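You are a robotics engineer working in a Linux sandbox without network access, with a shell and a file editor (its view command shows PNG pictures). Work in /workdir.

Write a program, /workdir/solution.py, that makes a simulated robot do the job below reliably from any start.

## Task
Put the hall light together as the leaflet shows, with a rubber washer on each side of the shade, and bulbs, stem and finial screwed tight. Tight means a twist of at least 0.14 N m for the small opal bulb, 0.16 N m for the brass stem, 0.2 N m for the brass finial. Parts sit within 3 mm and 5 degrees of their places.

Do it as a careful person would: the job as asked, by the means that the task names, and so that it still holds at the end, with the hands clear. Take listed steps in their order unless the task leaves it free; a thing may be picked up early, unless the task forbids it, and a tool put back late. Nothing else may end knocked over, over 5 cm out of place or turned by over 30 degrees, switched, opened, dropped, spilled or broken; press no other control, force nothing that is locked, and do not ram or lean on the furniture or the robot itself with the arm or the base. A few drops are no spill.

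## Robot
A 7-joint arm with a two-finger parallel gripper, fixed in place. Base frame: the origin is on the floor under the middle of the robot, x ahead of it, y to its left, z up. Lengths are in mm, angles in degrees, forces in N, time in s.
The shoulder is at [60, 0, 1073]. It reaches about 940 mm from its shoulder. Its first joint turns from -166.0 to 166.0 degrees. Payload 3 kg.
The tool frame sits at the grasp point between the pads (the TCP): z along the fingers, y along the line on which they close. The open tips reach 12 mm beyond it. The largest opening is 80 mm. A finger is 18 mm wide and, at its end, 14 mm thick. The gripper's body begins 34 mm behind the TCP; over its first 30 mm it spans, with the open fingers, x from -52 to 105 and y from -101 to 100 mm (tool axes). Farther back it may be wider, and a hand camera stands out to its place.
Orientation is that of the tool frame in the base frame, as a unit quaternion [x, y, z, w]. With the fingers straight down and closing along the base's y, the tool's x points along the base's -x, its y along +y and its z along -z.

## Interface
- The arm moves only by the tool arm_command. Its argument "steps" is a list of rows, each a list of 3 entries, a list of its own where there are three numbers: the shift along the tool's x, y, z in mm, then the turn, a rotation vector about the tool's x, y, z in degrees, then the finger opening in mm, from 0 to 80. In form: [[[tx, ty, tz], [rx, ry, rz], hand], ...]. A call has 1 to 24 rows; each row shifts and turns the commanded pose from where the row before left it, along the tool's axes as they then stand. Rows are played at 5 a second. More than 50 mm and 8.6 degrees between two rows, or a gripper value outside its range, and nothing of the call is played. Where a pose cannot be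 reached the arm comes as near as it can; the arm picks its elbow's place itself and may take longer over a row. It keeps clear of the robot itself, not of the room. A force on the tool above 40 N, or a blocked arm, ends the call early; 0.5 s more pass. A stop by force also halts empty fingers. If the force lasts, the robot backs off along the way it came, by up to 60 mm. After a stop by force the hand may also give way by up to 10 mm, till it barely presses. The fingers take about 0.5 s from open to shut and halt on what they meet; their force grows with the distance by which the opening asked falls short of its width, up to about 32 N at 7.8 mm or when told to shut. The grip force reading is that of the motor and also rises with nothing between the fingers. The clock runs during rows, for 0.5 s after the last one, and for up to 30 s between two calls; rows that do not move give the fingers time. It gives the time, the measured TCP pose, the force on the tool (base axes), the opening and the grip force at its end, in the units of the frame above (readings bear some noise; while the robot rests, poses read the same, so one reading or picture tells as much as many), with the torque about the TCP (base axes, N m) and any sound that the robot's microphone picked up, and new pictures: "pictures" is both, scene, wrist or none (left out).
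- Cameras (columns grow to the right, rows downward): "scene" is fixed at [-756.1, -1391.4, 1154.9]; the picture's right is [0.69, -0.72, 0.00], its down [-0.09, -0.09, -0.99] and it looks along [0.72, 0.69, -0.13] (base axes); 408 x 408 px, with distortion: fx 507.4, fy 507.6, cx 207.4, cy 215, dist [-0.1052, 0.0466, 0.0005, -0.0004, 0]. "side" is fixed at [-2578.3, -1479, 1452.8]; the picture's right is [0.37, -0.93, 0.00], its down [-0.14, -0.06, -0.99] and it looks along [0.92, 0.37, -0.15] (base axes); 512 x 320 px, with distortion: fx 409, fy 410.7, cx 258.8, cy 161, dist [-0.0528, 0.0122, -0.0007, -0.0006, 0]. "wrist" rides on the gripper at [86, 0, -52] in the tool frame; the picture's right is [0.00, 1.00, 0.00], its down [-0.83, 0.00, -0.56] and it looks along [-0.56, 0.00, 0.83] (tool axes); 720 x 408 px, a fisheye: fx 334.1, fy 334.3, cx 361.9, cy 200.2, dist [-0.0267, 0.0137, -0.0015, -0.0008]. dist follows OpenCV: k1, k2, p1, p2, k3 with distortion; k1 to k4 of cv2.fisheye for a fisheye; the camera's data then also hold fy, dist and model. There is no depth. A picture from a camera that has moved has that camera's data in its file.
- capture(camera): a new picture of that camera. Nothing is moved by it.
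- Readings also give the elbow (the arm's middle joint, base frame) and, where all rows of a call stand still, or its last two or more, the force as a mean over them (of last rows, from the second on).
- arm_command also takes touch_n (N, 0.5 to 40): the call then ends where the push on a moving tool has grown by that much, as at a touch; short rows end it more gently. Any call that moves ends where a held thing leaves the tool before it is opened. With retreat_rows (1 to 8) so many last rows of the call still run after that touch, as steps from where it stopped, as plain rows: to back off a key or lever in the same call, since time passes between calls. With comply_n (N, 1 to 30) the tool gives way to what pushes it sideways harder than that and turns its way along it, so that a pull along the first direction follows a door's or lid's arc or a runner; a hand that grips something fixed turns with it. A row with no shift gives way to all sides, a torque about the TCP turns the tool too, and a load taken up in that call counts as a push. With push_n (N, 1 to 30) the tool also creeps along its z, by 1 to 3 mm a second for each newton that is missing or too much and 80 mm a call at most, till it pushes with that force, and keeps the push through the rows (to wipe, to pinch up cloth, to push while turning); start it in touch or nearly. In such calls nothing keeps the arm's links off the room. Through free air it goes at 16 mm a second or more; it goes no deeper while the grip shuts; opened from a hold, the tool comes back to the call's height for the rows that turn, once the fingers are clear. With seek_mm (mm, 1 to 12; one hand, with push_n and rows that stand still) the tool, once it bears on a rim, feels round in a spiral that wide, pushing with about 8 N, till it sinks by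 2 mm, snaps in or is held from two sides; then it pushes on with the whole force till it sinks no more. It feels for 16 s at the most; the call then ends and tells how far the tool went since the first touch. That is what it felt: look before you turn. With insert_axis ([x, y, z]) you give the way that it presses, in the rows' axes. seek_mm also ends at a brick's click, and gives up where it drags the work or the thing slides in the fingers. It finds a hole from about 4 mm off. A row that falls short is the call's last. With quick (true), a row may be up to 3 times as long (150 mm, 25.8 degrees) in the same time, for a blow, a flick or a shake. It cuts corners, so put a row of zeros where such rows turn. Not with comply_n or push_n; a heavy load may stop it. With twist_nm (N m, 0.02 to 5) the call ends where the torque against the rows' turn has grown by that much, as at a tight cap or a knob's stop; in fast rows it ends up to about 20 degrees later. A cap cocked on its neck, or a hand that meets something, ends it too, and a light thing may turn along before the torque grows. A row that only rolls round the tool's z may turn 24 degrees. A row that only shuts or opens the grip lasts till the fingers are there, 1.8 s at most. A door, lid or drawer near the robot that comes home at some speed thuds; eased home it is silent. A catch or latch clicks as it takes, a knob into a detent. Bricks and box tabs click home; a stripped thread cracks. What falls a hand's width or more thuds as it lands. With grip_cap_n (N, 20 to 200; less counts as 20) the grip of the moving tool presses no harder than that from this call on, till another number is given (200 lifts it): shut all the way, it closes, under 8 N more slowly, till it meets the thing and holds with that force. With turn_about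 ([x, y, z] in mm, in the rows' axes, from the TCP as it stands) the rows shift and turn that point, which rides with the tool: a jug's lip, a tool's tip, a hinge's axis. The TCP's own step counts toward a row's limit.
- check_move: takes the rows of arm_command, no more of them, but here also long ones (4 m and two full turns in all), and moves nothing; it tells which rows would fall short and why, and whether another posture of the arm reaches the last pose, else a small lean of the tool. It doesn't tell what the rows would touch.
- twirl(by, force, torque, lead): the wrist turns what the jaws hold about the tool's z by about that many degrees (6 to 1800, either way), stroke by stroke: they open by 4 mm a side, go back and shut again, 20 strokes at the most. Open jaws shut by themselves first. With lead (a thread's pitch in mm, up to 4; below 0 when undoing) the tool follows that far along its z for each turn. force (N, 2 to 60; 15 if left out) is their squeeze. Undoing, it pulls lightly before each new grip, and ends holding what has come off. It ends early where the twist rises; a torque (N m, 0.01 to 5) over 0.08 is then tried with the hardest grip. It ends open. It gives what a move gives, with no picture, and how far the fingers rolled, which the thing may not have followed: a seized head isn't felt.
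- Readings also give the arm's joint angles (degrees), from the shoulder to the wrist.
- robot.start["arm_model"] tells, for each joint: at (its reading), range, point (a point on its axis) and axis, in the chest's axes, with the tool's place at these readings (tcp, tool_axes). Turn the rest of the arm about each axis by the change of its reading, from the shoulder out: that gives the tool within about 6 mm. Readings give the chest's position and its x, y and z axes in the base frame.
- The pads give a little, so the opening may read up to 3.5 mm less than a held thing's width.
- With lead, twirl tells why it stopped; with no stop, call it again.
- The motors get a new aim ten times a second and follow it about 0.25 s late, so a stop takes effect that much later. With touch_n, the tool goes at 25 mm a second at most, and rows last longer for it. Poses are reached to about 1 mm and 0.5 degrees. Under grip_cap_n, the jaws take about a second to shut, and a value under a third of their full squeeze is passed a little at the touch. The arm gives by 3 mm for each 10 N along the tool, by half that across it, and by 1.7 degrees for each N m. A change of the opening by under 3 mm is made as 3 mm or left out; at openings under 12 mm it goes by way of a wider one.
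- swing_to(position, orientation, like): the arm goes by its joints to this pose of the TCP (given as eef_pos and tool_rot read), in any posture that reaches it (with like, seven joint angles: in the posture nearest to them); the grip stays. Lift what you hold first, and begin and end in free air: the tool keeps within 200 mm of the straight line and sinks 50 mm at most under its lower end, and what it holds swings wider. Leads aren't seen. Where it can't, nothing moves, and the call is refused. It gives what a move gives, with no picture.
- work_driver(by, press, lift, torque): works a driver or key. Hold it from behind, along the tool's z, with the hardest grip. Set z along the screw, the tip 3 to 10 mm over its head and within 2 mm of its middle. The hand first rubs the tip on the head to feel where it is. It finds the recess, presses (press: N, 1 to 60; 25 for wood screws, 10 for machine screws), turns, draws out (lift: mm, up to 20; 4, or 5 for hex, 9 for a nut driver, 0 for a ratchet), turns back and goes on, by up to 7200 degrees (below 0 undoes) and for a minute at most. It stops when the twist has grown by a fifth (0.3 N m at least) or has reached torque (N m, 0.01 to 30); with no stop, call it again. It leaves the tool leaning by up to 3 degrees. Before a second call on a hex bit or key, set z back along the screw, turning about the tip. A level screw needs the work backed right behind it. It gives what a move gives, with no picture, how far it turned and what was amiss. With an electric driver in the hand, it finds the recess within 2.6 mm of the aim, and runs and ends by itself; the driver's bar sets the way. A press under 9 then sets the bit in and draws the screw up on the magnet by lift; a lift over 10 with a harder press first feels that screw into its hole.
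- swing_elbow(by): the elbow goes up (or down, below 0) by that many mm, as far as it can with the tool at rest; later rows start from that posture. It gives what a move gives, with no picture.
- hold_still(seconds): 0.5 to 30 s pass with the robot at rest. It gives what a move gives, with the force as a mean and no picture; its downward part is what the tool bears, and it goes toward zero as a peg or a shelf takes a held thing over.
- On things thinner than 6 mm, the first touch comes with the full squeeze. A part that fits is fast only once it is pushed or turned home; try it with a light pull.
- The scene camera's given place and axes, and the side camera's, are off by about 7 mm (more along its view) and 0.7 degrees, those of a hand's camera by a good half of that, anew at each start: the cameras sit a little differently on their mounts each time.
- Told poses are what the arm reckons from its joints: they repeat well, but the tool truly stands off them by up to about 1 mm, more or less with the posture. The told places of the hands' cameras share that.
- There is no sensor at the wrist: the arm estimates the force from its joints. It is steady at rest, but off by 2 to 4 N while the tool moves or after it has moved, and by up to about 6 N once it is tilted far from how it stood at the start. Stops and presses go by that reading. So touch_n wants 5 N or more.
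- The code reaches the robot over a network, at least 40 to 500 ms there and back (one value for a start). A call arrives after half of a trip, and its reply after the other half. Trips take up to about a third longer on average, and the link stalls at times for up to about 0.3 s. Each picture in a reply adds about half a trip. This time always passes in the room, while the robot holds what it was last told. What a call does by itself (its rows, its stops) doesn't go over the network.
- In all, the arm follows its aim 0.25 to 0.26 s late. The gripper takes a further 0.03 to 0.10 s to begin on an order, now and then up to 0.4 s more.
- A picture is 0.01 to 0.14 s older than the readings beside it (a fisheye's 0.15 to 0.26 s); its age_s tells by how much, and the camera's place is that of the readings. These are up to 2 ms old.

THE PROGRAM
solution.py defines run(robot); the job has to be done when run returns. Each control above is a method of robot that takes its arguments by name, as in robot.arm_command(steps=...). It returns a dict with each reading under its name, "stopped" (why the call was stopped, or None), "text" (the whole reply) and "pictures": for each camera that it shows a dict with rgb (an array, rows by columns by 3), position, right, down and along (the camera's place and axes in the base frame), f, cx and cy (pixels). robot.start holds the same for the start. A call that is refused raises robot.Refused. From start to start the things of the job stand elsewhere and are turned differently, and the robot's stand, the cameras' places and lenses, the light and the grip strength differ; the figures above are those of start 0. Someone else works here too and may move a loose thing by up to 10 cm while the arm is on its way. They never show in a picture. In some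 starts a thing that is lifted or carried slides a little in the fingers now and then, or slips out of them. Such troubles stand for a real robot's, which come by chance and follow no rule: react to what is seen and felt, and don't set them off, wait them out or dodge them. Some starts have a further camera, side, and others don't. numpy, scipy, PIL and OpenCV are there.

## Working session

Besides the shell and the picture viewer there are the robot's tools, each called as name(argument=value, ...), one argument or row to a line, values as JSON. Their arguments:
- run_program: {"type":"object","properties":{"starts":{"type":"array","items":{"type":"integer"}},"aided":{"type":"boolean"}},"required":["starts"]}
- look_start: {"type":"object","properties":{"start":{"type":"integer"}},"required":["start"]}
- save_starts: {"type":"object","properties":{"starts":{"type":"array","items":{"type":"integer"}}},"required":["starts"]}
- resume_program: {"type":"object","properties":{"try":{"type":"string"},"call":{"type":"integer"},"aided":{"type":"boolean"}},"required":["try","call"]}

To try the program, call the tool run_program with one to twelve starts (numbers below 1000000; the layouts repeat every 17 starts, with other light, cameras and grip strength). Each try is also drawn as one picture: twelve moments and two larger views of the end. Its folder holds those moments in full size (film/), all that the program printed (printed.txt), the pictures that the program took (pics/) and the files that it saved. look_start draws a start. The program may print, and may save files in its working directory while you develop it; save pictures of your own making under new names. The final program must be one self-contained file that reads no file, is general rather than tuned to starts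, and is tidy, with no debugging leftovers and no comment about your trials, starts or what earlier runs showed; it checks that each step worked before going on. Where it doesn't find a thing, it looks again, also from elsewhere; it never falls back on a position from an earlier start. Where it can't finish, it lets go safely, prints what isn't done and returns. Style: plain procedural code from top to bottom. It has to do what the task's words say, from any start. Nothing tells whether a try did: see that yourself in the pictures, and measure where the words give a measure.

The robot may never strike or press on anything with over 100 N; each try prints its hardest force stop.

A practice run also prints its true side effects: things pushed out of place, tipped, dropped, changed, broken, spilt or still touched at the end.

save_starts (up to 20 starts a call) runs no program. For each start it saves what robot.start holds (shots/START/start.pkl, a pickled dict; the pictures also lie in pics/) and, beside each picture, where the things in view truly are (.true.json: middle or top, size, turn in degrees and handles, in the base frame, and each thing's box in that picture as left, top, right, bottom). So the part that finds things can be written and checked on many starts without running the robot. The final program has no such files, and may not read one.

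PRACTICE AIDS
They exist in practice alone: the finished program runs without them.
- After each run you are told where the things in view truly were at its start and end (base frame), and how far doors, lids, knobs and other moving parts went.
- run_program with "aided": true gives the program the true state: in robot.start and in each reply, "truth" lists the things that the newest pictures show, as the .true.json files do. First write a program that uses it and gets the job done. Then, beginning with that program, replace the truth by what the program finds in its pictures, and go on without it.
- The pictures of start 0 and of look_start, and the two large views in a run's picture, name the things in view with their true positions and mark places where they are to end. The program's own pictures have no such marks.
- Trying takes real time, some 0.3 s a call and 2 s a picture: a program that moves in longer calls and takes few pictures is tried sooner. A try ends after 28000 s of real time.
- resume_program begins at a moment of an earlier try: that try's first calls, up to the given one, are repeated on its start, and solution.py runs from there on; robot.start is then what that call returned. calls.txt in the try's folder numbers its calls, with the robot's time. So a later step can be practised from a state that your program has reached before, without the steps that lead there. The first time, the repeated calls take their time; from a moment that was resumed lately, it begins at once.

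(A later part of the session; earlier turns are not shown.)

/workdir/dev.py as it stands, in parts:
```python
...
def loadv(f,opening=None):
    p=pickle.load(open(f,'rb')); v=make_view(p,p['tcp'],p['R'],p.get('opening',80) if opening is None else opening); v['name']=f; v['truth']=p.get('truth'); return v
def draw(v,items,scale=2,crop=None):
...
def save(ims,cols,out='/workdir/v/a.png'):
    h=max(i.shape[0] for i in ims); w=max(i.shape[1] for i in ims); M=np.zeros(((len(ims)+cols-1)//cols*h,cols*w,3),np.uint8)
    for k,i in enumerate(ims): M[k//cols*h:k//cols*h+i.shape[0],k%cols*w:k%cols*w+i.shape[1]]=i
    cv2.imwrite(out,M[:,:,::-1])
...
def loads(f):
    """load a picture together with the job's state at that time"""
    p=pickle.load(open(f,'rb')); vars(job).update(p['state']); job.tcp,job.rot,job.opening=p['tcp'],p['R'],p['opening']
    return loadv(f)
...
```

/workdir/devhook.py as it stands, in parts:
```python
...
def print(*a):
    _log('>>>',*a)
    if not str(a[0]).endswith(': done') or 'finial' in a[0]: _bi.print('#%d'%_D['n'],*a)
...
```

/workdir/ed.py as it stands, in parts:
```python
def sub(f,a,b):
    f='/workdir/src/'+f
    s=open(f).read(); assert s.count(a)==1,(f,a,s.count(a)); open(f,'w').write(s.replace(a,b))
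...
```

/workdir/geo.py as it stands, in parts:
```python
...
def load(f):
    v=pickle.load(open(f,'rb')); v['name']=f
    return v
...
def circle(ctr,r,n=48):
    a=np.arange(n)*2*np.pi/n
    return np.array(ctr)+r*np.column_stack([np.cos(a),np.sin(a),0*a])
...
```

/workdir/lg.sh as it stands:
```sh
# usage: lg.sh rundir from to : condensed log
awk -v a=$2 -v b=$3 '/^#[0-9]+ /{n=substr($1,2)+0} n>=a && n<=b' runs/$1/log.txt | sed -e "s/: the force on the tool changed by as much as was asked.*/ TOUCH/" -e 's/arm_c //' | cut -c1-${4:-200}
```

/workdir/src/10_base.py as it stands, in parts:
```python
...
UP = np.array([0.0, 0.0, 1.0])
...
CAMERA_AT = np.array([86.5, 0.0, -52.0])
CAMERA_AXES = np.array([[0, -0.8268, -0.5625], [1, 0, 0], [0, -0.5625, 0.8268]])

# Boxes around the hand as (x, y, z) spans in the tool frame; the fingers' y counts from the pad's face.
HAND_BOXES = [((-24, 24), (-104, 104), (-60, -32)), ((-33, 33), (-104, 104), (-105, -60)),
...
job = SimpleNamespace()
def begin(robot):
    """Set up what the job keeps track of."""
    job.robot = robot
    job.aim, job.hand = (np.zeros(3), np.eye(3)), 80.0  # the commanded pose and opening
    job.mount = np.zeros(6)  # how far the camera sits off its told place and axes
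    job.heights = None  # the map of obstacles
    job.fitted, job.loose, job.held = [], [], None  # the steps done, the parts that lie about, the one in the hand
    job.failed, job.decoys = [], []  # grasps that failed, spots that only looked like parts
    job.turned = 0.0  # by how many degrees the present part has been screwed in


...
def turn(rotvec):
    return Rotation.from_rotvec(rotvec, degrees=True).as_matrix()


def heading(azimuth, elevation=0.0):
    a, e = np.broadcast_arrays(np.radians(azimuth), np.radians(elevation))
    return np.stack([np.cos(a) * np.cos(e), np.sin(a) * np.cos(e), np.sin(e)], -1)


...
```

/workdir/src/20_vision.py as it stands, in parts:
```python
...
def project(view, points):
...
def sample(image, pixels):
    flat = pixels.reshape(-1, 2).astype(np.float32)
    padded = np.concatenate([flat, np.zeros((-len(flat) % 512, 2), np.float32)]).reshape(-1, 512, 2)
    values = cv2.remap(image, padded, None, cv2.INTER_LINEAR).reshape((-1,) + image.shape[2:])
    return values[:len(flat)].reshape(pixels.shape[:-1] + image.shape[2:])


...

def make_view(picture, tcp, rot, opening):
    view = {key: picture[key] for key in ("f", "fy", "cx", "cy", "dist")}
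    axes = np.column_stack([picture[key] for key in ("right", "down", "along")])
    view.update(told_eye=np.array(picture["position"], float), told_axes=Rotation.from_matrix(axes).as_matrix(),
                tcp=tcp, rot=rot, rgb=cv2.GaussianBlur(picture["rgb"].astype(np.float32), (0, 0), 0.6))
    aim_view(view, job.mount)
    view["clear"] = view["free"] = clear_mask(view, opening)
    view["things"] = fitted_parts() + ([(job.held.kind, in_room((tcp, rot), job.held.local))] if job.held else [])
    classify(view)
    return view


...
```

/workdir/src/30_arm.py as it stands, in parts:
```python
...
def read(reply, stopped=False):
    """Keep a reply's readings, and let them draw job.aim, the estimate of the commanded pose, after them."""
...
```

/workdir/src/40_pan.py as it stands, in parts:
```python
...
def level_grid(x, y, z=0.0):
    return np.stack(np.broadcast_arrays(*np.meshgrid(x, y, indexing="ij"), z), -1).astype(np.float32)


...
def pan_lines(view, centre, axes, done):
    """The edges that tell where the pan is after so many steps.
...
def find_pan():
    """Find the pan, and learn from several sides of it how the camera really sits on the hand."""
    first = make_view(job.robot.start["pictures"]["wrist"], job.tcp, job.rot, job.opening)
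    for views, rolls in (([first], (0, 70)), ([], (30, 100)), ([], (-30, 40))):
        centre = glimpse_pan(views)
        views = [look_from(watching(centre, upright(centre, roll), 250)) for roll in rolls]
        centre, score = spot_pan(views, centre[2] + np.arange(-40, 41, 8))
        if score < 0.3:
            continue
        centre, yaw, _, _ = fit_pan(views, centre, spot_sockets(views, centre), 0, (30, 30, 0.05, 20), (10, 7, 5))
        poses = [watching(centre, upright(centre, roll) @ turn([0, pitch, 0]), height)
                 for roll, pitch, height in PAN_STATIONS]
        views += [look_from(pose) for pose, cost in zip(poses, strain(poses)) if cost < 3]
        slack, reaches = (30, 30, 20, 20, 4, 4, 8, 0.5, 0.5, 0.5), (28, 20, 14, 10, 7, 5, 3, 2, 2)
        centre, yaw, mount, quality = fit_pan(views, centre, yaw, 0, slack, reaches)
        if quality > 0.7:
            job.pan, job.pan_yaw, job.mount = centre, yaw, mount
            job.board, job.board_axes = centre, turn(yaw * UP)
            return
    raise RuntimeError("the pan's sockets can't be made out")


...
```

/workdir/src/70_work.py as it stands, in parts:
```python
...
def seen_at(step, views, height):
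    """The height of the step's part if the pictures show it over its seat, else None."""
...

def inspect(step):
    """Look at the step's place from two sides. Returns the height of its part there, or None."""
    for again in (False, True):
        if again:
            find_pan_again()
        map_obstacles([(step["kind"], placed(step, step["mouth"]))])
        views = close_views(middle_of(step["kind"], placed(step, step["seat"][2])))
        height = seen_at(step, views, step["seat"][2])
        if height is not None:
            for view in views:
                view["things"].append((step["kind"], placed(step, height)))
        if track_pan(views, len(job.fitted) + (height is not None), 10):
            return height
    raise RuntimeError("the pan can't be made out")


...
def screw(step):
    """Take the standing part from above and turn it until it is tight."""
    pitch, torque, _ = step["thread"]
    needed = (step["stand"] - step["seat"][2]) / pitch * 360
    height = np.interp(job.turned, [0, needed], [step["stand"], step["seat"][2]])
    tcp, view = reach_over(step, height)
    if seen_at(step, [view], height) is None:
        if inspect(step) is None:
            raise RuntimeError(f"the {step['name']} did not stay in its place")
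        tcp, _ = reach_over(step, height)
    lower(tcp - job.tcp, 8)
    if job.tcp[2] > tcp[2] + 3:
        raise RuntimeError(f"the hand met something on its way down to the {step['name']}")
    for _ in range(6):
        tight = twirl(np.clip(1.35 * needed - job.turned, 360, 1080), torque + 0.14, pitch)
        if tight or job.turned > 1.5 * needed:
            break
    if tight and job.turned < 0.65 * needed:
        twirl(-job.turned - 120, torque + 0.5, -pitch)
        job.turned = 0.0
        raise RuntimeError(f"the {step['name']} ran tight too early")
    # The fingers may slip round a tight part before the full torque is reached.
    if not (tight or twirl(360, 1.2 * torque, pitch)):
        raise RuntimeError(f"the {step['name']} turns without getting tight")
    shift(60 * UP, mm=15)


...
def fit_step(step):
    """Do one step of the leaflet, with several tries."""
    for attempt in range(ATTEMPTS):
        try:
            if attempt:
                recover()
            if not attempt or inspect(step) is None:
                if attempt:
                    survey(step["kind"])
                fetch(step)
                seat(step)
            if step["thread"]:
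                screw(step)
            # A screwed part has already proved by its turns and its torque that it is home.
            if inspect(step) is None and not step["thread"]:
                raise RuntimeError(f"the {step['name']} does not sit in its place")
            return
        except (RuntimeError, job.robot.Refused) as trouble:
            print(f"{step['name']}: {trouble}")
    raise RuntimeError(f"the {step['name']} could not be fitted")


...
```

run_program(
  starts=[508],
  aided=true,
)

```text
start 508: the program ran to its end; ended at 435 s after 127 calls; force stops 0; side effects: none; picture: runs/039_start508/film.png
truly, at the start (base frame, mm): rubber shade washer middle [510.0, 510.0, 762.0], turned -90.0 degrees; stepped glass shade middle [517.0, -21.0, 811.0], turned -21.0 degrees; rubber shade washer middle [510.0, 580.0, 762.0], turned -90.0 degrees; brass trim disc middle [610.0, 595.0, 765.0], turned -90.0 degrees; small opal bulb middle [379.0, 384.0, 772.0], turned -51.0 degrees; small opal bulb middle [489.0, 749.0, 768.0], turned 126.0 degrees; brass stem middle [336.0, 504.0, 756.0], turned -143.0 degrees; brass finial middle [420.0, 708.0, 768.0], turned 33.0 degrees
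truly, at the end (base frame, mm): rubber shade washer middle [510.0, 510.0, 762.0], turned -90.0 degrees; stepped glass shade middle [517.0, -21.0, 811.0], turned -22.0 degrees; rubber shade washer middle [510.0, 580.0, 762.0], turned -90.0 degrees; brass trim disc middle [610.0, 595.0, 765.0], turned -90.0 degrees; small opal bulb middle [539.0, 275.0, 804.0], turned -58.0 degrees; small opal bulb middle [540.0, 365.0, 804.0], turned -29.0 degrees; brass stem middle [336.0, 504.0, 756.0], turned -143.0 degrees; brass finial middle [420.0, 708.0, 768.0], turned 33.0 degrees; hall light pan middle [540.0, 320.0, 769.0], turned -91.0 degrees; hall light board middle [510.0, 320.0, 763.0], turned -90.0 degrees; hall light leaflet middle [820.0, 295.0, 873.0], turned -91.0 degrees
truly, parts that move: white move-in carton left wall turns from 90 (shut) to 0 (open) degrees: 2 at the start, 2 to 2 on the way, 2 at the end; white move-in carton left top flap turns from 90 (shut) to 0 (open) degrees: 0 at the start, 0 to 0 on the way, 0 at the end
#102 right bulb: the pan can't be made out
#124 right bulb: the pan can't be made out
#124 Stopped: the right bulb could not be fitted. Not done: right bulb, stem, lower washer, shade, upper washer, trim disc, finial.
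```

```bash
cd /workdir && grep -n -E "fit_pan|seen_at|>>>|=== " runs/039_start508/log.txt | cut -c1-150; sh lg.sh 039_start508 72 80 200
```

```text
5:    fit_pan [542.9 319.3 753. ] yaw 0.5 q 0.65
18:    fit_pan [540.3 320.2 751.5] yaw 0.0 q 0.98
35:=== step left bulb at call 26 real 45
53:    fit_pan [539.9 320.8 751.5] yaw -0.1 q 0.97
62:    seen_at 25.3 q 0.82 ev 1.00 bulb [540.5 365.9 816.7] t1 ERR [-0.5 -0.1  1.7] t1
73:    seen_at None q 0.68 ev 0.56 bulb [541.9 365.3 805.1] t4 ERR [ 0.9 -0.7  1.1] t4
74:    fit_pan [540.3 320.9 751.5] yaw -0.2 q 0.66
75:>>> left bulb: done
76:=== step right bulb at call 52 real 176
95:    fit_pan [540.  321.2 751.5] yaw -0.3 q 0.96
104:    seen_at None q 0.57 ev 0.10 bulb [541.4 273.6 820. ] t6 ERR [ 1.4 -2.4  5. ] t6
109:    seen_at 24.8 q 0.75 ev 0.98 bulb [540.1 276.  816.1] t1 ERR [ 0.1 -0.   1.1] t1
110:    fit_pan [540.5 321.  751.5] yaw -0.3 q 0.87
123:    seen_at None q 0.75 ev 0.04 bulb [540.  276.2 805.7] t2 ERR [1.  1.2 1.7] t2
124:    fit_pan [540.2 320.5 751.5] yaw -1.7 q 0.33
136:    fit_pan [540.  321.2 751.5] yaw 358.8 q 0.55
143:    seen_at None q 0.70 ev 0.02 bulb [540.5 274.8 805.9] t3 ERR [ 1.5 -0.2  1.9] t3
144:    fit_pan [540.  320.2 751.5] yaw 360.3 q 0.27
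145:>>> right bulb: the pan can't be made out
152:    seen_at None q 0.69 ev 0.35 bulb [540.1 275.8 805.3] t2 ERR [1.1 0.8 1.3] t2
153:    fit_pan [540.  320.5 751.5] yaw 360.4 q 0.28
164:    fit_pan [540.1 320.9 751.5] yaw 359.0 q 0.56
171:    seen_at None q 0.69 ev 0.55 bulb [540.4 274.8 805.9] t3 ERR [ 1.4 -0.2  1.9] t3
172:    fit_pan [539.9 320.3 751.5] yaw 360.4 q 0.27
173:>>> right bulb: the pan can't be made out
174:>>> Stopped: the right bulb could not be fitted. Not done: right bulb, stem, lower washer, shade, upper washer, trim disc, finial.
#72 picture 
#73 247s 20 h 80.0 [543.7, 277.2, 890.5] tilt 0 F [0.4, 0.4, 1.2] op 80.0 J [60, 20, -30, 125, 16, 39, 3] 
#74 picture 
    seen_at 24.8 q 0.75 ev 0.98 bulb [540.1 276.  816.1] t1 ERR [ 0.1 -0.   1.1] t1
    fit_pan [540.5 321.  751.5] yaw -0.3 q 0.87
#75 253s 18 h 64.0 [540.7, 275.7, 882.3] tilt 0 F [1.0, 0.9, 3.1] op 64.0 J [44, 18, -14, 126, 7, 36, -95] 
#76 picture 
#77 258s 18 8 h 64.0 [540.2, 276.5, 831.9] tilt 0 F [0.6, 1.2, 3.5] op 64.0 J [42, 24, -12, 126, 10, 30, -97] 
    lower False 
#78 325s twirl 1080.0 15 0.28 3.6 h  [539.4, 275.3, 821.4] tilt 1 F [1.3, -0.2, 2.9] op 70.2 J [50, 26, -19, 126, 16, 30, 80] ['fingers rolled: 1080.0', 'strokes: 7']
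#79 338s twirl 405.0 15 0.28 3.6 h  [539.2, 275.6, 821.5] tilt 1 F [-0.5, 1.2, 0.5] op 69.8 J [52, 27, -20, 126, 17, 30, 85] ['fingers rolled: 1.0', 'strokes: 2', 'stopped: the twist at the wrist rose
#80 339s 4 h 70.0 [538.6, 275.4, 881.6] tilt 1 F [-0.8, 0.0, -0.2] op 69.8 J [54, 19, -24, 127, 11, 37, 89] 
```

```bash
cd /workdir && cat > t57.py <<'E'
from dev import *
d='runs/039_start508/'
ims=[]
for n in (76,84,86,100,102):
    try: v=loads(d+'p%03d.pkl'%n)
    except FileNotFoundError: print('no',n); continue
    done=len(job.fitted)
    L=pan_lines(v,job.pan,turn(job.pan_yaw*UP),done)
    ims.append(draw(v,[l[0] for l in L],1))
    ims.append(np.uint8(np.dstack([v['brass'],v['white'],v['dark']/3])*255))
save(ims,2)
E
ls runs/039_start508/p0[6-9]*.pkl runs/039_start508/p10*.pkl | xargs -n1 basename | tr '\n' ' '; python3 t57.py
```

```text
p060.pkl p064.pkl p070.pkl p072.pkl p074.pkl p076.pkl p082.pkl p085.pkl p088.pkl p090.pkl p092.pkl p094.pkl p096.pkl p100.pkl p102.pkl p106.pkl p108.pkl no 84
no 86
```

```bash
cd /workdir && sed -i 's/(76,84,86,100,102)/(82,85,100,102)/' t57.py && python3 t57.py
```

```text
(no output)
```

View /workdir/v/a.png

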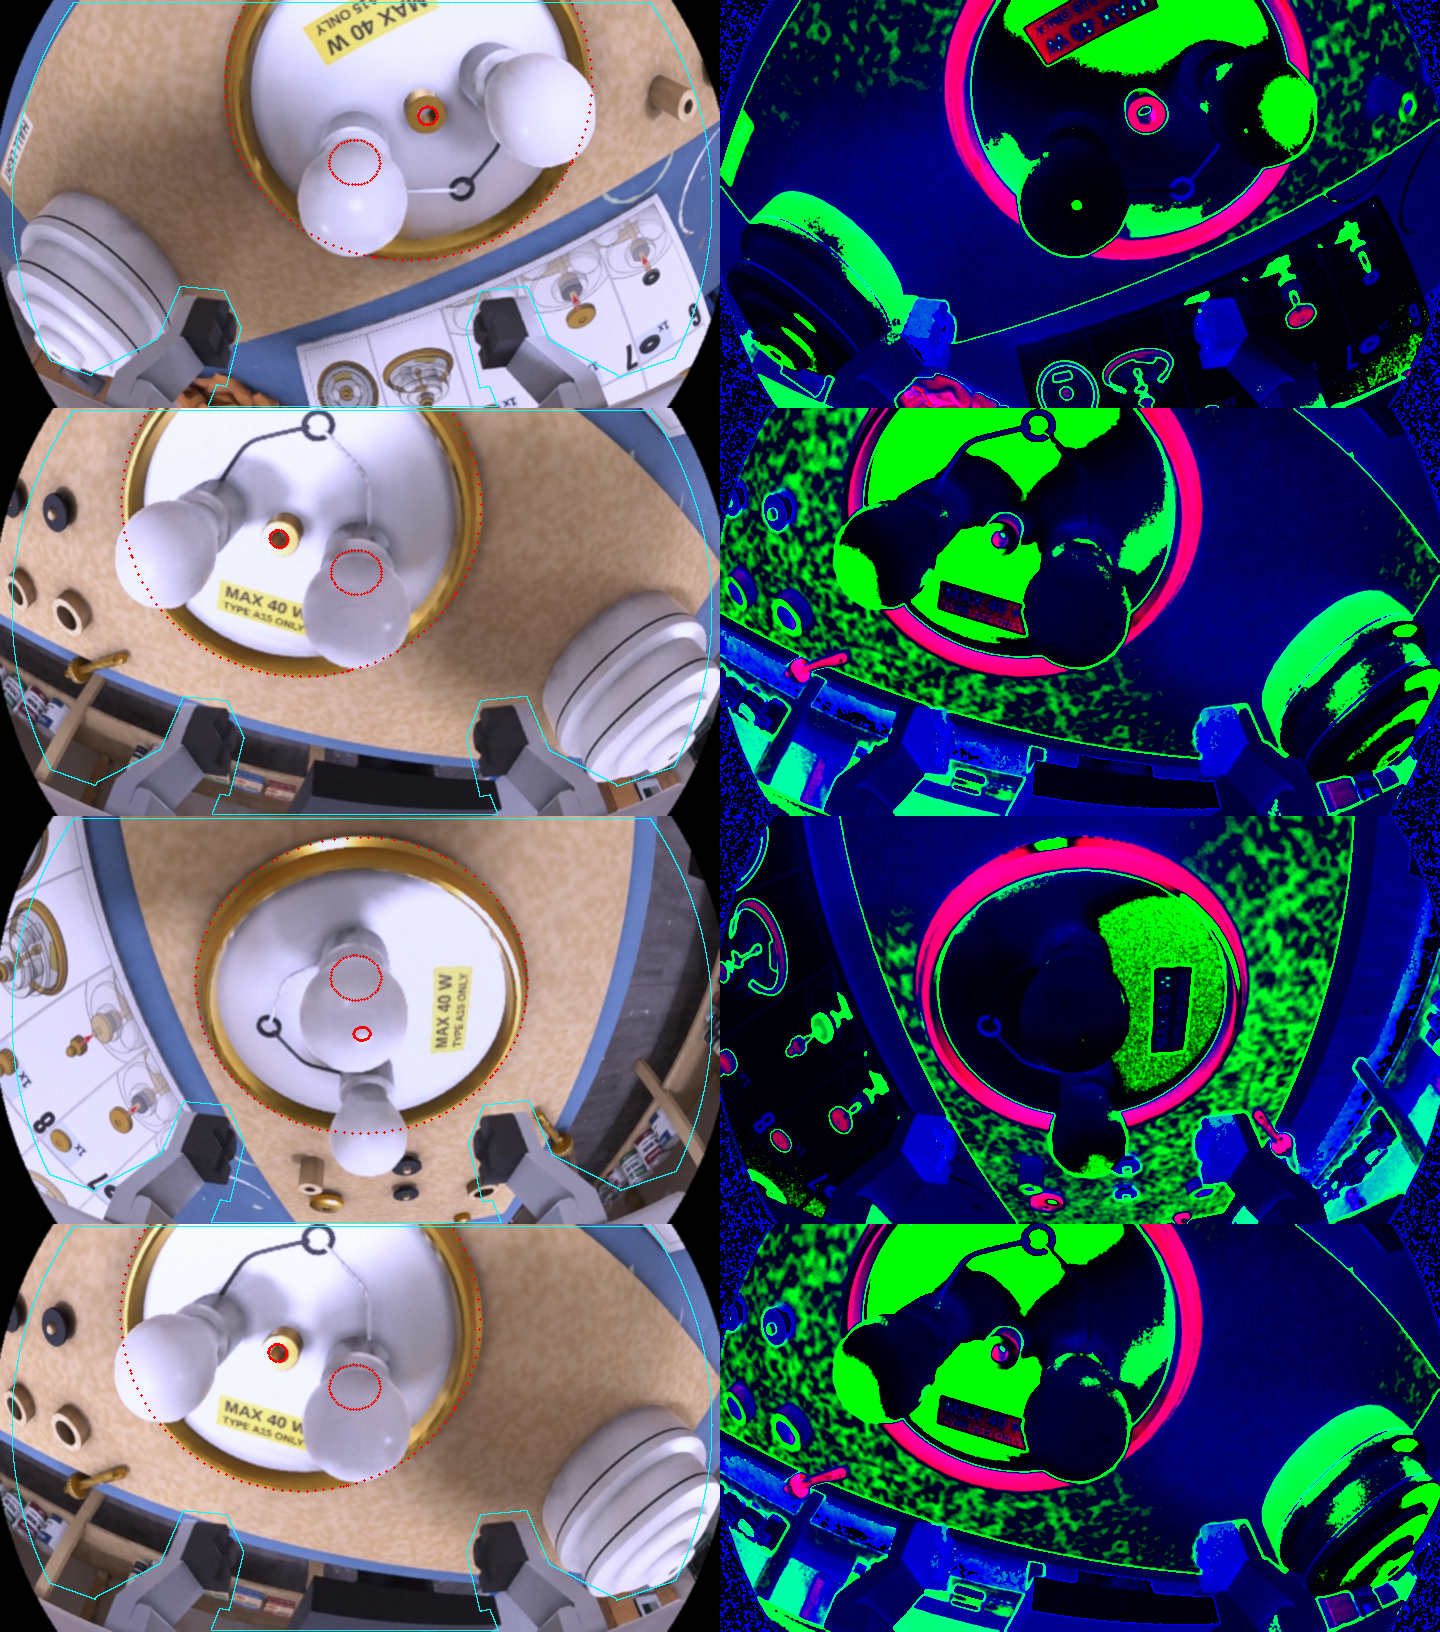

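```bash
cd /workdir && cat > t58.py <<'E'
from dev import *
def warm(v):
    r,g,b=np.moveaxis(v['rgb']+4,2,0); return np.log((r+g)/2/b),(r+g+b)/3
def refs(v):
    w,l=warm(v); clear=v['clear']>0
    woody = clear & (w > 0.22) & (w < 0.65) & (l > 70); bluish = clear & (w > -0.55) & (w < -0.15) & (l > 60)
    wood = np.median(w[woody]) if woody.sum() > 3000 else 0.4
    bench = np.median(w[bluish]) if bluish.sum() > 3000 else wood - 0.68
    def at(pts):
        px=project(v,pts.reshape(-1,3)); ok=sample(v['clear'],px)>.9
        return np.median(sample(w,px)[ok]) if ok.sum()>20 else np.nan
    B=lambda a,b,z:job.board+level_grid(a,b,z)@job.board_axes.T
    return wood,bench,at(B(np.arange(-190,130,10),np.r_[130:400:10,-200:-125:10],0)),at(job.pan+np.array([r*heading(a) for r in (60,70,80,90) for a in range(0,360,10)])+5*UP) if len(job.fitted)<5 else np.nan,at(B(np.arange(148,162,3),np.arange(-200,400,10),-12))
if __name__=='__main__':
  for d in sorted(glob.glob('runs/039*')+glob.glob('runs/037*')+glob.glob('runs/034*')+glob.glob('runs/030*')):
    R=[]
    for f in sorted(glob.glob(d+'/p*.pkl'))[9::2]:
        v=loads(f)
        if hasattr(job,'board') and 'board' in pickle.load(open(f,'rb'))['state']: R.append(refs(v))
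    R=np.array(R); q=np.nanpercentile(R,[10,50,90],axis=0).T
    print(d[-3:],' | '.join('%s %5.2f %5.2f %5.2f'%(n,*x) for n,x in zip(('estW','estB','wood','white','bench'),q)))
E
python3 t58.py 2>&1 | grep -v Warn
```

```text
200 estW  0.38  0.40  0.42 | estB -0.32 -0.31 -0.30 | wood  0.35  0.38  0.42 | white  0.04  0.06  0.10 | bench -0.32 -0.04  0.34
201 estW  0.44  0.47  0.49 | estB -0.27 -0.27 -0.25 | wood  0.42  0.46  0.49 | white  0.08  0.11  0.17 | bench -0.26  0.05  0.44
208 estW  0.45  0.47  0.51 | estB -0.25 -0.24 -0.23 | wood  0.45  0.46  0.51 | white  0.12  0.17  0.18 | bench -0.24 -0.20  0.44
209 estW  0.39  0.41  0.45 | estB -0.30 -0.30 -0.27 | wood  0.37  0.39  0.46 | white  0.02  0.06  0.09 | bench -0.29 -0.14  0.30
211 estW  0.42  0.45  0.47 | estB -0.28 -0.28 -0.26 | wood  0.14  0.44  0.47 | white  0.08  0.12  0.35 | bench -0.26  0.06  0.41
212 estW  0.41  0.43  0.47 | estB -0.29 -0.28 -0.26 | wood  0.39  0.41  0.44 | white  0.06  0.10  0.12 | bench -0.28 -0.12  0.40
213 estW  0.37  0.38  0.40 | estB -0.34 -0.33 -0.32 | wood  0.36  0.37  0.39 | white -0.00  0.03  0.08 | bench -0.34 -0.13  0.31
214 estW  0.41  0.43  0.48 | estB -0.30 -0.30 -0.26 | wood  0.40  0.42  0.49 | white  0.02  0.06  0.11 | bench -0.30 -0.28  0.16
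215 estW  0.40  0.42  0.43 | estB -0.30 -0.29 -0.28 | wood  0.39  0.41  0.43 | white  0.02  0.06  0.10 | bench -0.29 -0.11  0.32
216 estW  0.40  0.41  0.44 | estB -0.33 -0.32 -0.30 | wood  0.38  0.40  0.42 | white  0.03  0.05  0.08 | bench -0.32 -0.29  0.37
217 estW  0.38  0.42  0.44 | estB -0.30 -0.29 -0.27 | wood  0.36  0.38  0.43 | white  0.04  0.06  0.12 | bench -0.29 -0.02  0.37
218 estW  0.44  0.47  0.50 | estB -0.25 -0.25 -0.23 | wood  0.44  0.45  0.49 | white  0.10  0.12  0.15 | bench -0.25 -0.11  0.44
400 estW  0.32  0.36  0.40 | estB -0.33 -0.32 -0.29 | wood  0.26  0.32  0.37 | white  0.00  0.03  0.06 | bench -0.33  0.00  0.26
401 estW  0.36  0.39  0.40 | estB -0.35 -0.35 -0.33 | wood  0.32  0.37  0.40 | white  0.01  0.04  0.07 | bench -0.35 -0.32  0.31
402 estW  0.43  0.44  0.47 | estB -0.27 -0.26 -0.24 | wood  0.41  0.42  0.47 | white  0.07  0.10  0.14 | bench -0.27 -0.23  0.17
403 estW  0.34  0.36  0.39 | estB -0.37 -0.36 -0.34 | wood  0.34  0.35  0.38 | white -0.03  0.01  0.02 | bench -0.36 -0.33  0.06
404 estW  0.40  0.42  0.45 | estB -0.29 -0.28 -0.27 | wood  0.39  0.42  0.44 | white  0.05  0.08  0.12 | bench -0.29 -0.20  0.38
405 estW  0.38  0.39  0.42 | estB -0.33 -0.32 -0.30 | wood  0.36  0.38  0.42 | white  0.03  0.05  0.08 | bench -0.33 -0.22  0.36
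406 estW  0.35  0.43  0.45 | estB -0.29 -0.29 -0.27 | wood  0.31  0.39  0.44 | white  0.04  0.07  0.11 | bench -0.27 -0.04  0.38
407 estW  0.43  0.45  0.48 | estB -0.27 -0.26 -0.24 | wood  0.40  0.44  0.48 | white  0.08  0.10  0.15 | bench -0.26 -0.09  0.39
408 estW  0.43  0.46  0.48 | estB -0.29 -0.27 -0.25 | wood  0.42  0.45  0.48 | white  0.06  0.08  0.13 | bench -0.28 -0.26  0.41
409 estW  0.38  0.41  0.44 | estB -0.31 -0.30 -0.28 | wood  0.35  0.41  0.43 | white  0.04  0.06  0.10 | bench -0.31 -0.27  0.33
410 estW  0.37  0.39  0.41 | estB -0.33 -0.32 -0.30 | wood  0.36  0.38  0.40 | white  0.02  0.05  0.11 | bench -0.32  0.04  0.36
411 estW  0.38  0.40  0.43 | estB -0.32 -0.31 -0.27 | wood  0.33  0.39  0.42 | white  0.03  0.05  0.11 | bench -0.32  0.05  0.35
420 estW  0.39  0.40  0.43 | estB -0.34 -0.33 -0.30 | wood  0.38  0.39  0.43 | white  0.01  0.05  0.10 | bench -0.33 -0.24  0.33
421 estW  0.42  0.44  0.47 | estB -0.28 -0.27 -0.26 | wood  0.42  0.43  0.47 | white  0.08  0.11  0.19 | bench -0.27  0.02  0.41
422 estW  0.38  0.40  0.44 | estB -0.31 -0.30 -0.29 | wood  0.37  0.39  0.44 | white  0.03  0.07  0.12 | bench -0.31 -0.23  0.18
423 estW  0.40  0.43  0.45 | estB -0.31 -0.30 -0.27 | wood  0.40  0.41  0.45 | white  0.03  0.07  0.11 | bench -0.29  0.03  0.39
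424 estW  0.37  0.39  0.42 | estB -0.33 -0.32 -0.29 | wood  0.37  0.38  0.41 | white -0.00  0.05  0.06 | bench -0.32 -0.27  0.21
425 estW  0.40  0.41  0.44 | estB -0.31 -0.29 -0.27 | wood  0.39  0.40  0.43 | white  0.02  0.07  0.10 | bench -0.30 -0.23  0.37
426 estW  0.43  0.45  0.48 | estB -0.29 -0.28 -0.26 | wood  0.43  0.44  0.48 | white  0.08  0.10  0.14 | bench -0.28  0.07  0.43
427 estW  0.42  0.43  0.46 | estB -0.28 -0.28 -0.26 | wood  0.41  0.43  0.46 | white  0.04  0.10  0.14 | bench -0.28 -0.03  0.35
428 estW  0.34  0.37  0.40 | estB -0.35 -0.34 -0.31 | wood  0.34  0.37  0.38 | white -0.01  0.02  0.03 | bench -0.34 -0.29  0.14
429 estW  0.42  0.44  0.47 | estB -0.27 -0.26 -0.23 | wood  0.42  0.44  0.47 | white  0.04  0.10  0.12 | bench -0.27 -0.13  0.26
508 estW  0.25  0.27  0.28 | estB -0.50 -0.27 -0.17 | wood  0.18  0.19  0.21 | white -0.13 -0.12 -0.07 | bench -0.51 -0.48 -0.08
```

save_starts(
  starts=[1000,1001,1002,1003,1004,1005,1006,1007,1008,1009,1010,1011,1012,1013,1014,1015,1016,1017,1018,508],
)

```text
shots/1000: start.pkl, pics/000_scene.true.json, pics/000_wrist.true.json, pics/000_side.true.json
shots/1001: start.pkl, pics/000_scene.true.json, pics/000_wrist.true.json, pics/000_side.true.json
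shots/1002: start.pkl, pics/000_scene.true.json, pics/000_wrist.true.json, pics/000_side.true.json
shots/1003: start.pkl, pics/000_scene.true.json, pics/000_wrist.true.json, pics/000_side.true.json
shots/1004: start.pkl, pics/000_scene.true.json, pics/000_wrist.true.json, pics/000_side.true.json
shots/1005: start.pkl, pics/000_scene.true.json, pics/000_wrist.true.json, pics/000_side.true.json
shots/1006: start.pkl, pics/000_scene.true.json, pics/000_wrist.true.json, pics/000_side.true.json
shots/1007: start.pkl, pics/000_scene.true.json, pics/000_wrist.true.json, pics/000_side.true.json
shots/1008: start.pkl, pics/000_scene.true.json, pics/000_wrist.true.json, pics/000_side.true.json
shots/1009: start.pkl, pics/000_scene.true.json, pics/000_wrist.true.json, pics/000_side.true.json
shots/1010: start.pkl, pics/000_scene.true.json, pics/000_wrist.true.json, pics/000_side.true.json
shots/1011: start.pkl, pics/000_scene.true.json, pics/000_wrist.true.json, pics/000_side.true.json
shots/1012: start.pkl, pics/000_scene.true.json, pics/000_wrist.true.json, pics/000_side.true.json
shots/1013: start.pkl, pics/000_scene.true.json, pics/000_wrist.true.json, pics/000_side.true.json
shots/1014: start.pkl, pics/000_scene.true.json, pics/000_wrist.true.json, pics/000_side.true.json
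shots/1015: start.pkl, pics/000_scene.true.json, pics/000_wrist.true.json, pics/000_side.true.json
shots/1016: start.pkl, pics/000_scene.true.json, pics/000_wrist.true.json, pics/000_side.true.json
shots/1017: start.pkl, pics/000_scene.true.json, pics/000_wrist.true.json, pics/000_side.true.json
shots/1018: start.pkl, pics/000_scene.true.json, pics/000_wrist.true.json, pics/000_side.true.json
shots/508: start.pkl, pics/000_scene.true.json, pics/000_wrist.true.json, pics/000_side.true.json
```

```bash
cd /workdir && cat > t59.py <<'E'
from dev import *
import os
from PIL import Image
fs={}
for f in sorted(glob.glob('runs/*/pics/000_wrist.png')+glob.glob('shots/*/pics/000_wrist.png')):
    s=int(f.split('/')[1].split('start')[-1]); fs[s]=f
print(len(fs))
R=[]
for s,f in sorted(fs.items()):
    im=np.array(Image.open(f).convert('RGB')).astype(np.float32); rgb=cv2.GaussianBlur(im,(0,0),.6)
    r,g,b=np.moveaxis(rgb+4,2,0); w=np.log((r+g)/2/b); l=(r+g+b)/3
    m=np.zeros(l.shape,np.uint8); cv2.circle(m,(360,200),340,1,-1); m[270:]=0; ok=(m>0)&(l>60)
    offs=np.arange(-.5,.5,.01); h=np.histogram(w[ok],np.arange(-1.505,1.51,.01))[0]/ok.sum(); h=cv2.GaussianBlur(h[None].astype(np.float32),(0,0),3)[0]
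    at=lambda x:np.interp(x,np.arange(-1.5,1.505,.01),h)
    sc=sum(np.sqrt(at(offs+p)) for p in (.41,.07,-.30)); c=offs[sc.argmax()]
    hand=np.median(np.r_[w[385:405,130:200].ravel(),w[385:405,520:590].ravel()]); hl=np.median(l[385:405,130:200])
    wood=ok&(abs(w-.41-c)<.12); tint=np.median(np.log(g/np.sqrt(r*b))[wood])
    noise=np.std((im-cv2.medianBlur(im,3))[ok&(abs(w+.3-c)<.1)])
    R.append((s,c,hand,hl,np.median(l[wood]),tint,noise))
R=np.array(R); np.save('casts.npy',R)
for name,k in (('cast',1),('handlight',3),('woodlight',4),('tint',5),('noise',6)):
    o=np.argsort(R[:,k]); print(name,np.percentile(R[:,k],[10,50,90]),'low',[(int(R[i,0]),round(R[i,k],2).item()) for i in o[:5]],'high',[(int(R[i,0]),round(R[i,k],2).item()) for i in o[-5:]])
d=R[:,2]-R[:,1]; print('hand-cast',np.percentile(d,[0,5,50,95,100]))
pick=[int(R[i,0]) for k in (1,4,6) for i in np.argsort(R[:,k])[[0,1,-2,-1]]]
ims=[]
for s in pick:
    im=cv2.resize(np.array(Image.open(fs[s]).convert('RGB')),None,fx=.5,fy=.5,interpolation=cv2.INTER_AREA); cv2.putText(im,str(s),(2,14),0,.5,(255,0,0),1); ims.append(im)
save(ims,4)
E
python3 t59.py
```

```text
137
cast [-0.03  0.    0.05] low [(31, -0.07), (403, -0.07), (34, -0.06), (4, -0.06), (110, -0.05)] high [(308, 0.08), (23, 0.1), (1016, 0.13), (508, 0.15), (428, 0.32)]
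handlight [111.23 133.71 155.76] low [(1007, 89.63), (218, 93.34), (15, 96.71), (420, 101.93), (202, 103.66)] high [(34, 175.31), (309, 179.33), (314, 187.71), (400, 201.63), (14, 207.14)]
woodlight [112.76 181.01 205.2 ] low [(508, 75.44), (428, 77.3), (411, 88.5), (509, 92.15), (10, 93.61)] high [(309, 215.42), (406, 216.1), (5, 219.77), (1005, 220.85), (25, 222.27)]
tint [0.06 0.07 0.08] low [(508, -0.82), (428, -0.67), (202, 0.05), (505, 0.05), (105, 0.05)] high [(309, 0.09), (25, 0.1), (1005, 0.1), (406, 0.1), (302, 0.1)]
noise [0.77 1.09 1.92] low [(214, 0.59), (111, 0.63), (301, 0.65), (211, 0.68), (0, 0.68)] high [(7, 2.14), (307, 2.16), (1014, 2.21), (428, 2.56), (508, 2.61)]
hand-cast [-0.32  0.02  0.05  0.08  0.09]
```

View /workdir/v/a.png

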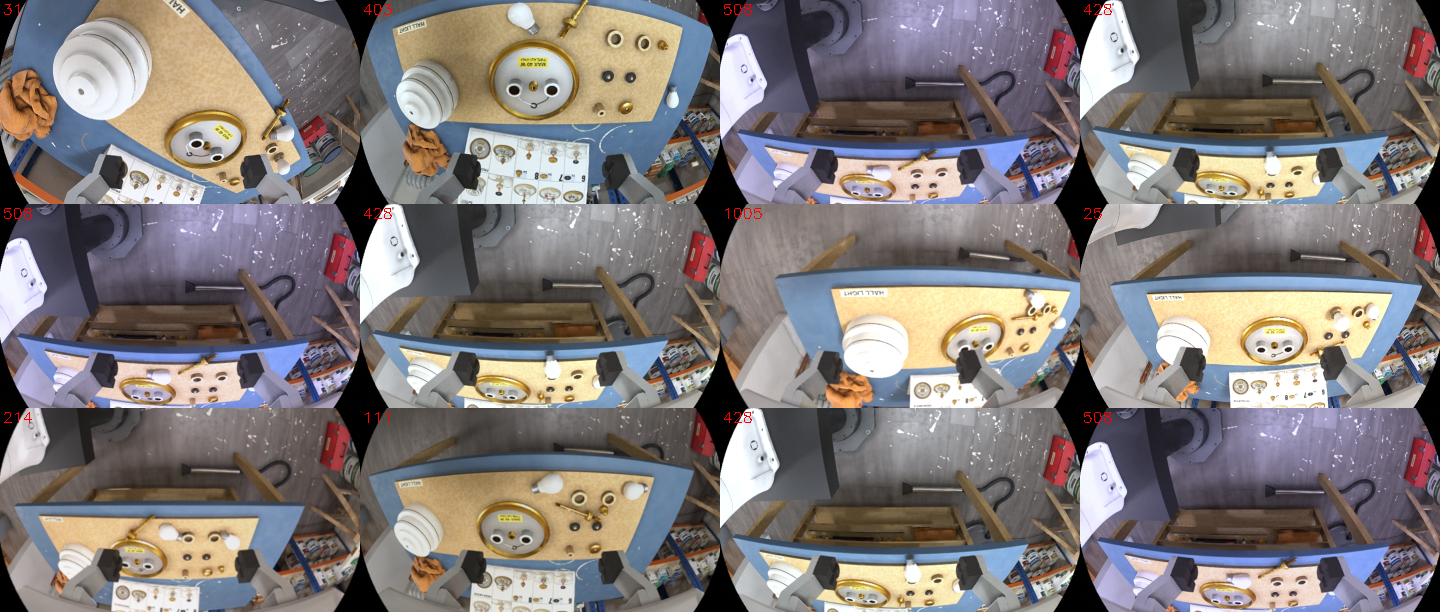

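```bash
cd /workdir && cat > t60.py <<'E'
from dev import *
ims=[];R=[]
pts=np.array([(x,s*y,-34.) for x in np.arange(-20,21,2.) for y in np.arange(20,100,2.) for s in(-1,1)])
for d in sorted(glob.glob('shots/*')):
    st=pickle.load(open(d+'/start.pkl','rb'))
    tcp=np.array(st['eef_pos']); rot=Rotation.from_quat(st['tool_rot']).as_matrix()
    v=make_view(st['pictures']['wrist'],tcp,rot,st['opening'])
    P=tcp+pts@rot.T; px=project(v,P); c=sample(v['rgb'],px); ok=c.min(1)>50
    g=np.median(c[ok]/c[ok].mean(1,keepdims=True),0)
    R.append((int(d[6:]),*g,np.log((g[0]+g[1])/2/g[2]),ok.mean()))
    if d[6:] in('508','1005','1007','14'): ims.append(draw(v,[P[::3]],1)[200:])
R=np.array(R); print(np.percentile(R[:,1:],[0,5,50,95,100],axis=0).round(3)); C={int(r[0]):r[1] for r in np.load('casts.npy')}
print(np.sort([r[4]-C[int(r[0])] for r in R]))
save(ims,2)
E
python3 t60.py
```

```text
[[ 0.98  0.92  0.87 -0.14  0.26]
 [ 1.    0.98  0.91 -0.    0.27]
 [ 1.05  0.99  0.96  0.07  0.31]
 [ 1.11  1.    1.    0.14  0.33]
 [ 1.16  1.01  1.1   0.21  0.33]]
[-0.29  0.01  0.02  0.03  0.03  0.03  0.03  0.04  0.04  0.04  0.04  0.04  0.04  0.04  0.04  0.05  0.05  0.05  0.05  0.05  0.05  0.06  0.06  0.06  0.06  0.06  0.06  0.06
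  0.06  0.06  0.06  0.06  0.06  0.07  0.07  0.07  0.07  0.07  0.07  0.07  0.07  0.08  0.08  0.08  0.08  0.08  0.08  0.09  0.09  0.09  0.09  0.09  0.09  0.09  0.09  0.11
  0.17]
```

View /workdir/v/a.png

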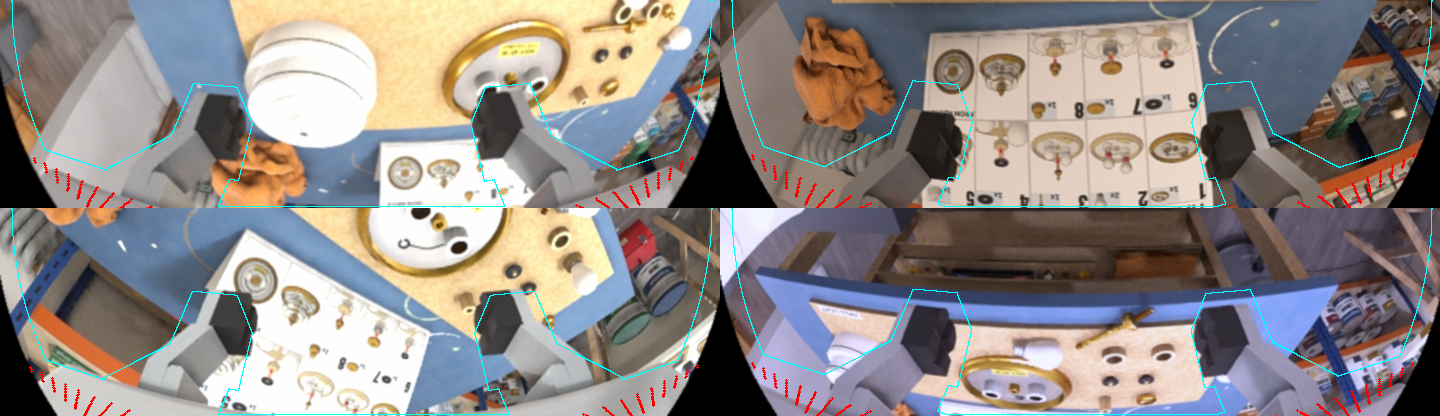

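```bash
cd /workdir && cat > t60.py <<'E'
from dev import *
from PIL import Image
fs={}
for f in sorted(glob.glob('runs/*/pics/000_wrist.png')+glob.glob('shots/*/pics/000_wrist.png')):
    s=int(f.split('/')[1].split('start')[-1]); fs[s]=f
C={int(r[0]):r[1] for r in np.load('casts.npy')}
R=[]
for s,f in fs.items():
    im=np.array(Image.open(f).convert('RGB')).astype(np.float32)
    c=im[-12:].reshape(-1,3); ok=(c.min(1)>40)&(c.max(1)<250)
    g=np.median(c[ok]/c[ok].mean(1,keepdims=True),0); w=np.log((g[0]+g[1])/2/g[2])
    R.append((s,*g,w,w-C[s],ok.mean()))
R=np.array(R); np.set_printoptions(precision=3); print(np.percentile(R[:,1:],[0,1,2,5,50,95,98,100],axis=0)); o=np.argsort(R[:,4]); print(R[o[:4]],R[o[-4:]]);o=np.argsort(R[:,5]); print(R[o[:4]],R[o[-4:]])
E
python3 t60.py
```

```text
[[ 0.973  0.926  0.87  -0.145 -0.306  0.512]
 [ 0.974  0.98   0.904 -0.024 -0.186  0.545]
 [ 0.988  0.981  0.909 -0.023  0.013  0.569]
 [ 1.     0.982  0.917  0.004  0.029  0.598]
 [ 1.044  0.994  0.962  0.057  0.058  0.744]
 [ 1.096  1.007  0.996  0.126  0.081  0.846]
 [ 1.103  1.009  1.015  0.139  0.091  0.853]
 [ 1.149  1.011  1.098  0.202  0.103  0.859]]
[[508.      0.973   0.926   1.098  -0.145  -0.295   0.757]
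 [403.      0.973   1.011   1.016  -0.024   0.046   0.813]
 [ 31.      0.996   0.987   1.015  -0.024   0.046   0.705]
 [  4.      0.977   1.009   1.015  -0.022   0.038   0.82 ]] [[1007.       1.099    0.992    0.911    0.138    0.068    0.832]
 [ 218.       1.098    0.991    0.907    0.141    0.091    0.777]
 [ 208.       1.097    1.003    0.902    0.152    0.102    0.643]
 [1016.       1.149    0.981    0.87     0.202    0.072    0.566]]
[[428.      1.002   1.007   0.99    0.014  -0.306   0.782]
 [508.      0.973   0.926   1.098  -0.145  -0.295   0.757]
 [309.      1.035   0.994   0.967   0.048   0.008   0.585]
 [411.      0.998   1.004   0.996   0.005   0.015   0.837]] [[218.      1.098   0.991   0.907   0.141   0.091   0.777]
 [  0.      1.06    0.987   0.952   0.073   0.093   0.775]
 [208.      1.097   1.003   0.902   0.152   0.102   0.643]
 [422.      1.065   0.988   0.945   0.083   0.103   0.806]]
```

```bash
cd /workdir && python3 - <<'E'
from ed import *
sub('10_base.py',"""CAMERA_AXES = np.array([[0, -0.8268, -0.5625], [1, 0, 0], [0, -0.5625, 0.8268]])
""","""CAMERA_AXES = np.array([[0, -0.8268, -0.5625], [1, 0, 0], [0, -0.5625, 0.8268]])
HAND_COLOUR = np.array([1.044, 0.994, 0.962])
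""")
sub('10_base.py',"""    job.heights = None""","""    job.gains = np.ones(3)  # its white balance
    job.heights = None""")
sub('20_vision.py',"""def make_view(picture, tcp, rot, opening):
""","""def white_balance(picture):
    \"\"\"Gains that take out the colour cast, told by the hand's grey body along the picture's lower edge.\"\"\"
    pixels = picture["rgb"][-12:].reshape(-1, 3).astype(float)
    pixels = pixels[(pixels.min(1) > 30) & (pixels.max(1) < 250)]
    return HAND_COLOUR / np.median(np.vstack([pixels / pixels.mean(1, keepdims=True), HAND_COLOUR]), axis=0)


def make_view(picture, tcp, rot, opening):
""")
sub('20_vision.py',"""    view.update(told_eye=np.array(picture["position"], float), told_axes=Rotation.from_matrix(axes).as_matrix(),
                tcp=tcp, rot=rot, rgb=cv2.GaussianBlur(picture["rgb"].astype(np.float32), (0, 0), 0.6))
""","""    rgb = np.minimum(picture["rgb"] * job.gains, 255 * job.gains.min()).astype(np.float32)
    view.update(told_eye=np.array(picture["position"], float), told_axes=Rotation.from_matrix(axes).as_matrix(),
                tcp=tcp, rot=rot, rgb=cv2.GaussianBlur(rgb, (0, 0), 0.6))
""")
sub('40_pan.py',"""    first = make_view(job.robot.start["pictures"]["wrist"], job.tcp, job.rot, job.opening)
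""","""    picture = job.robot.start["pictures"]["wrist"]
    job.gains = white_balance(picture)
    first = make_view(picture, job.tcp, job.rot, job.opening)
""")
sub('70_work.py','''def inspect(step):
    """Look at the step's place from two sides. Returns the height of its part there, or None."""
''','''def inspect(step, tight=False):
    """Look at the step's place from two sides and follow the pan. Returns whether the part is there.

    A part that has just been screwed tight has proved by its turns and its torque that it is.
    """
''')
sub('70_work.py',"""        height = seen_at(step, views, step["seat"][2])
        if height is not None:
""","""        height = step["seat"][2] if tight else seen_at(step, views, step["seat"][2])
        if height is not None:
""")
sub('70_work.py',"""(height is not None), 10):
            return height
""","""(height is not None), 10):
            return height is not None
""")
sub('70_work.py',"""        if inspect(step) is None:
            raise""","""        if not inspect(step):
            raise""")
sub('70_work.py',"if not attempt or inspect(step) is None:","if not attempt or not inspect(step):")
sub('70_work.py',"""            # A screwed part has already proved by its turns and its torque that it is home.
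            if inspect(step) is None and not step["thread"]:
""","""            if not inspect(step, tight=bool(step["thread"])):
""")
E
grep -n "inspect" src/*.py devhook.py; python3 - <<'E'
exec(open('/workdir/dev.py').read())
d='/workdir/runs/039_start508/'
g=white_balance(pickle.load(open('/workdir/shots/508/start.pkl','rb'))['pictures']['wrist']); print(g)
ims=[]
for n in (76,82,100):
    loads(d+'p%03d.pkl'%n); job.gains=g; v=loadv(d+'p%03d.pkl'%n)
    ims+=[draw(v,[],1),np.uint8(np.dstack([v['brass'],v['white'],v['black']])*255)]
save([cv2.resize(i,None,fx=.7,fy=.7) for i in ims],2)
E
```

```text
src/70_work.py:268:def inspect(step, tight=False):
src/70_work.py:314:        if not inspect(step):
src/70_work.py:348:            if not attempt or not inspect(step):
src/70_work.py:355:            if not inspect(step, tight=bool(step["thread"])):
[1.07 1.07 0.88]
```

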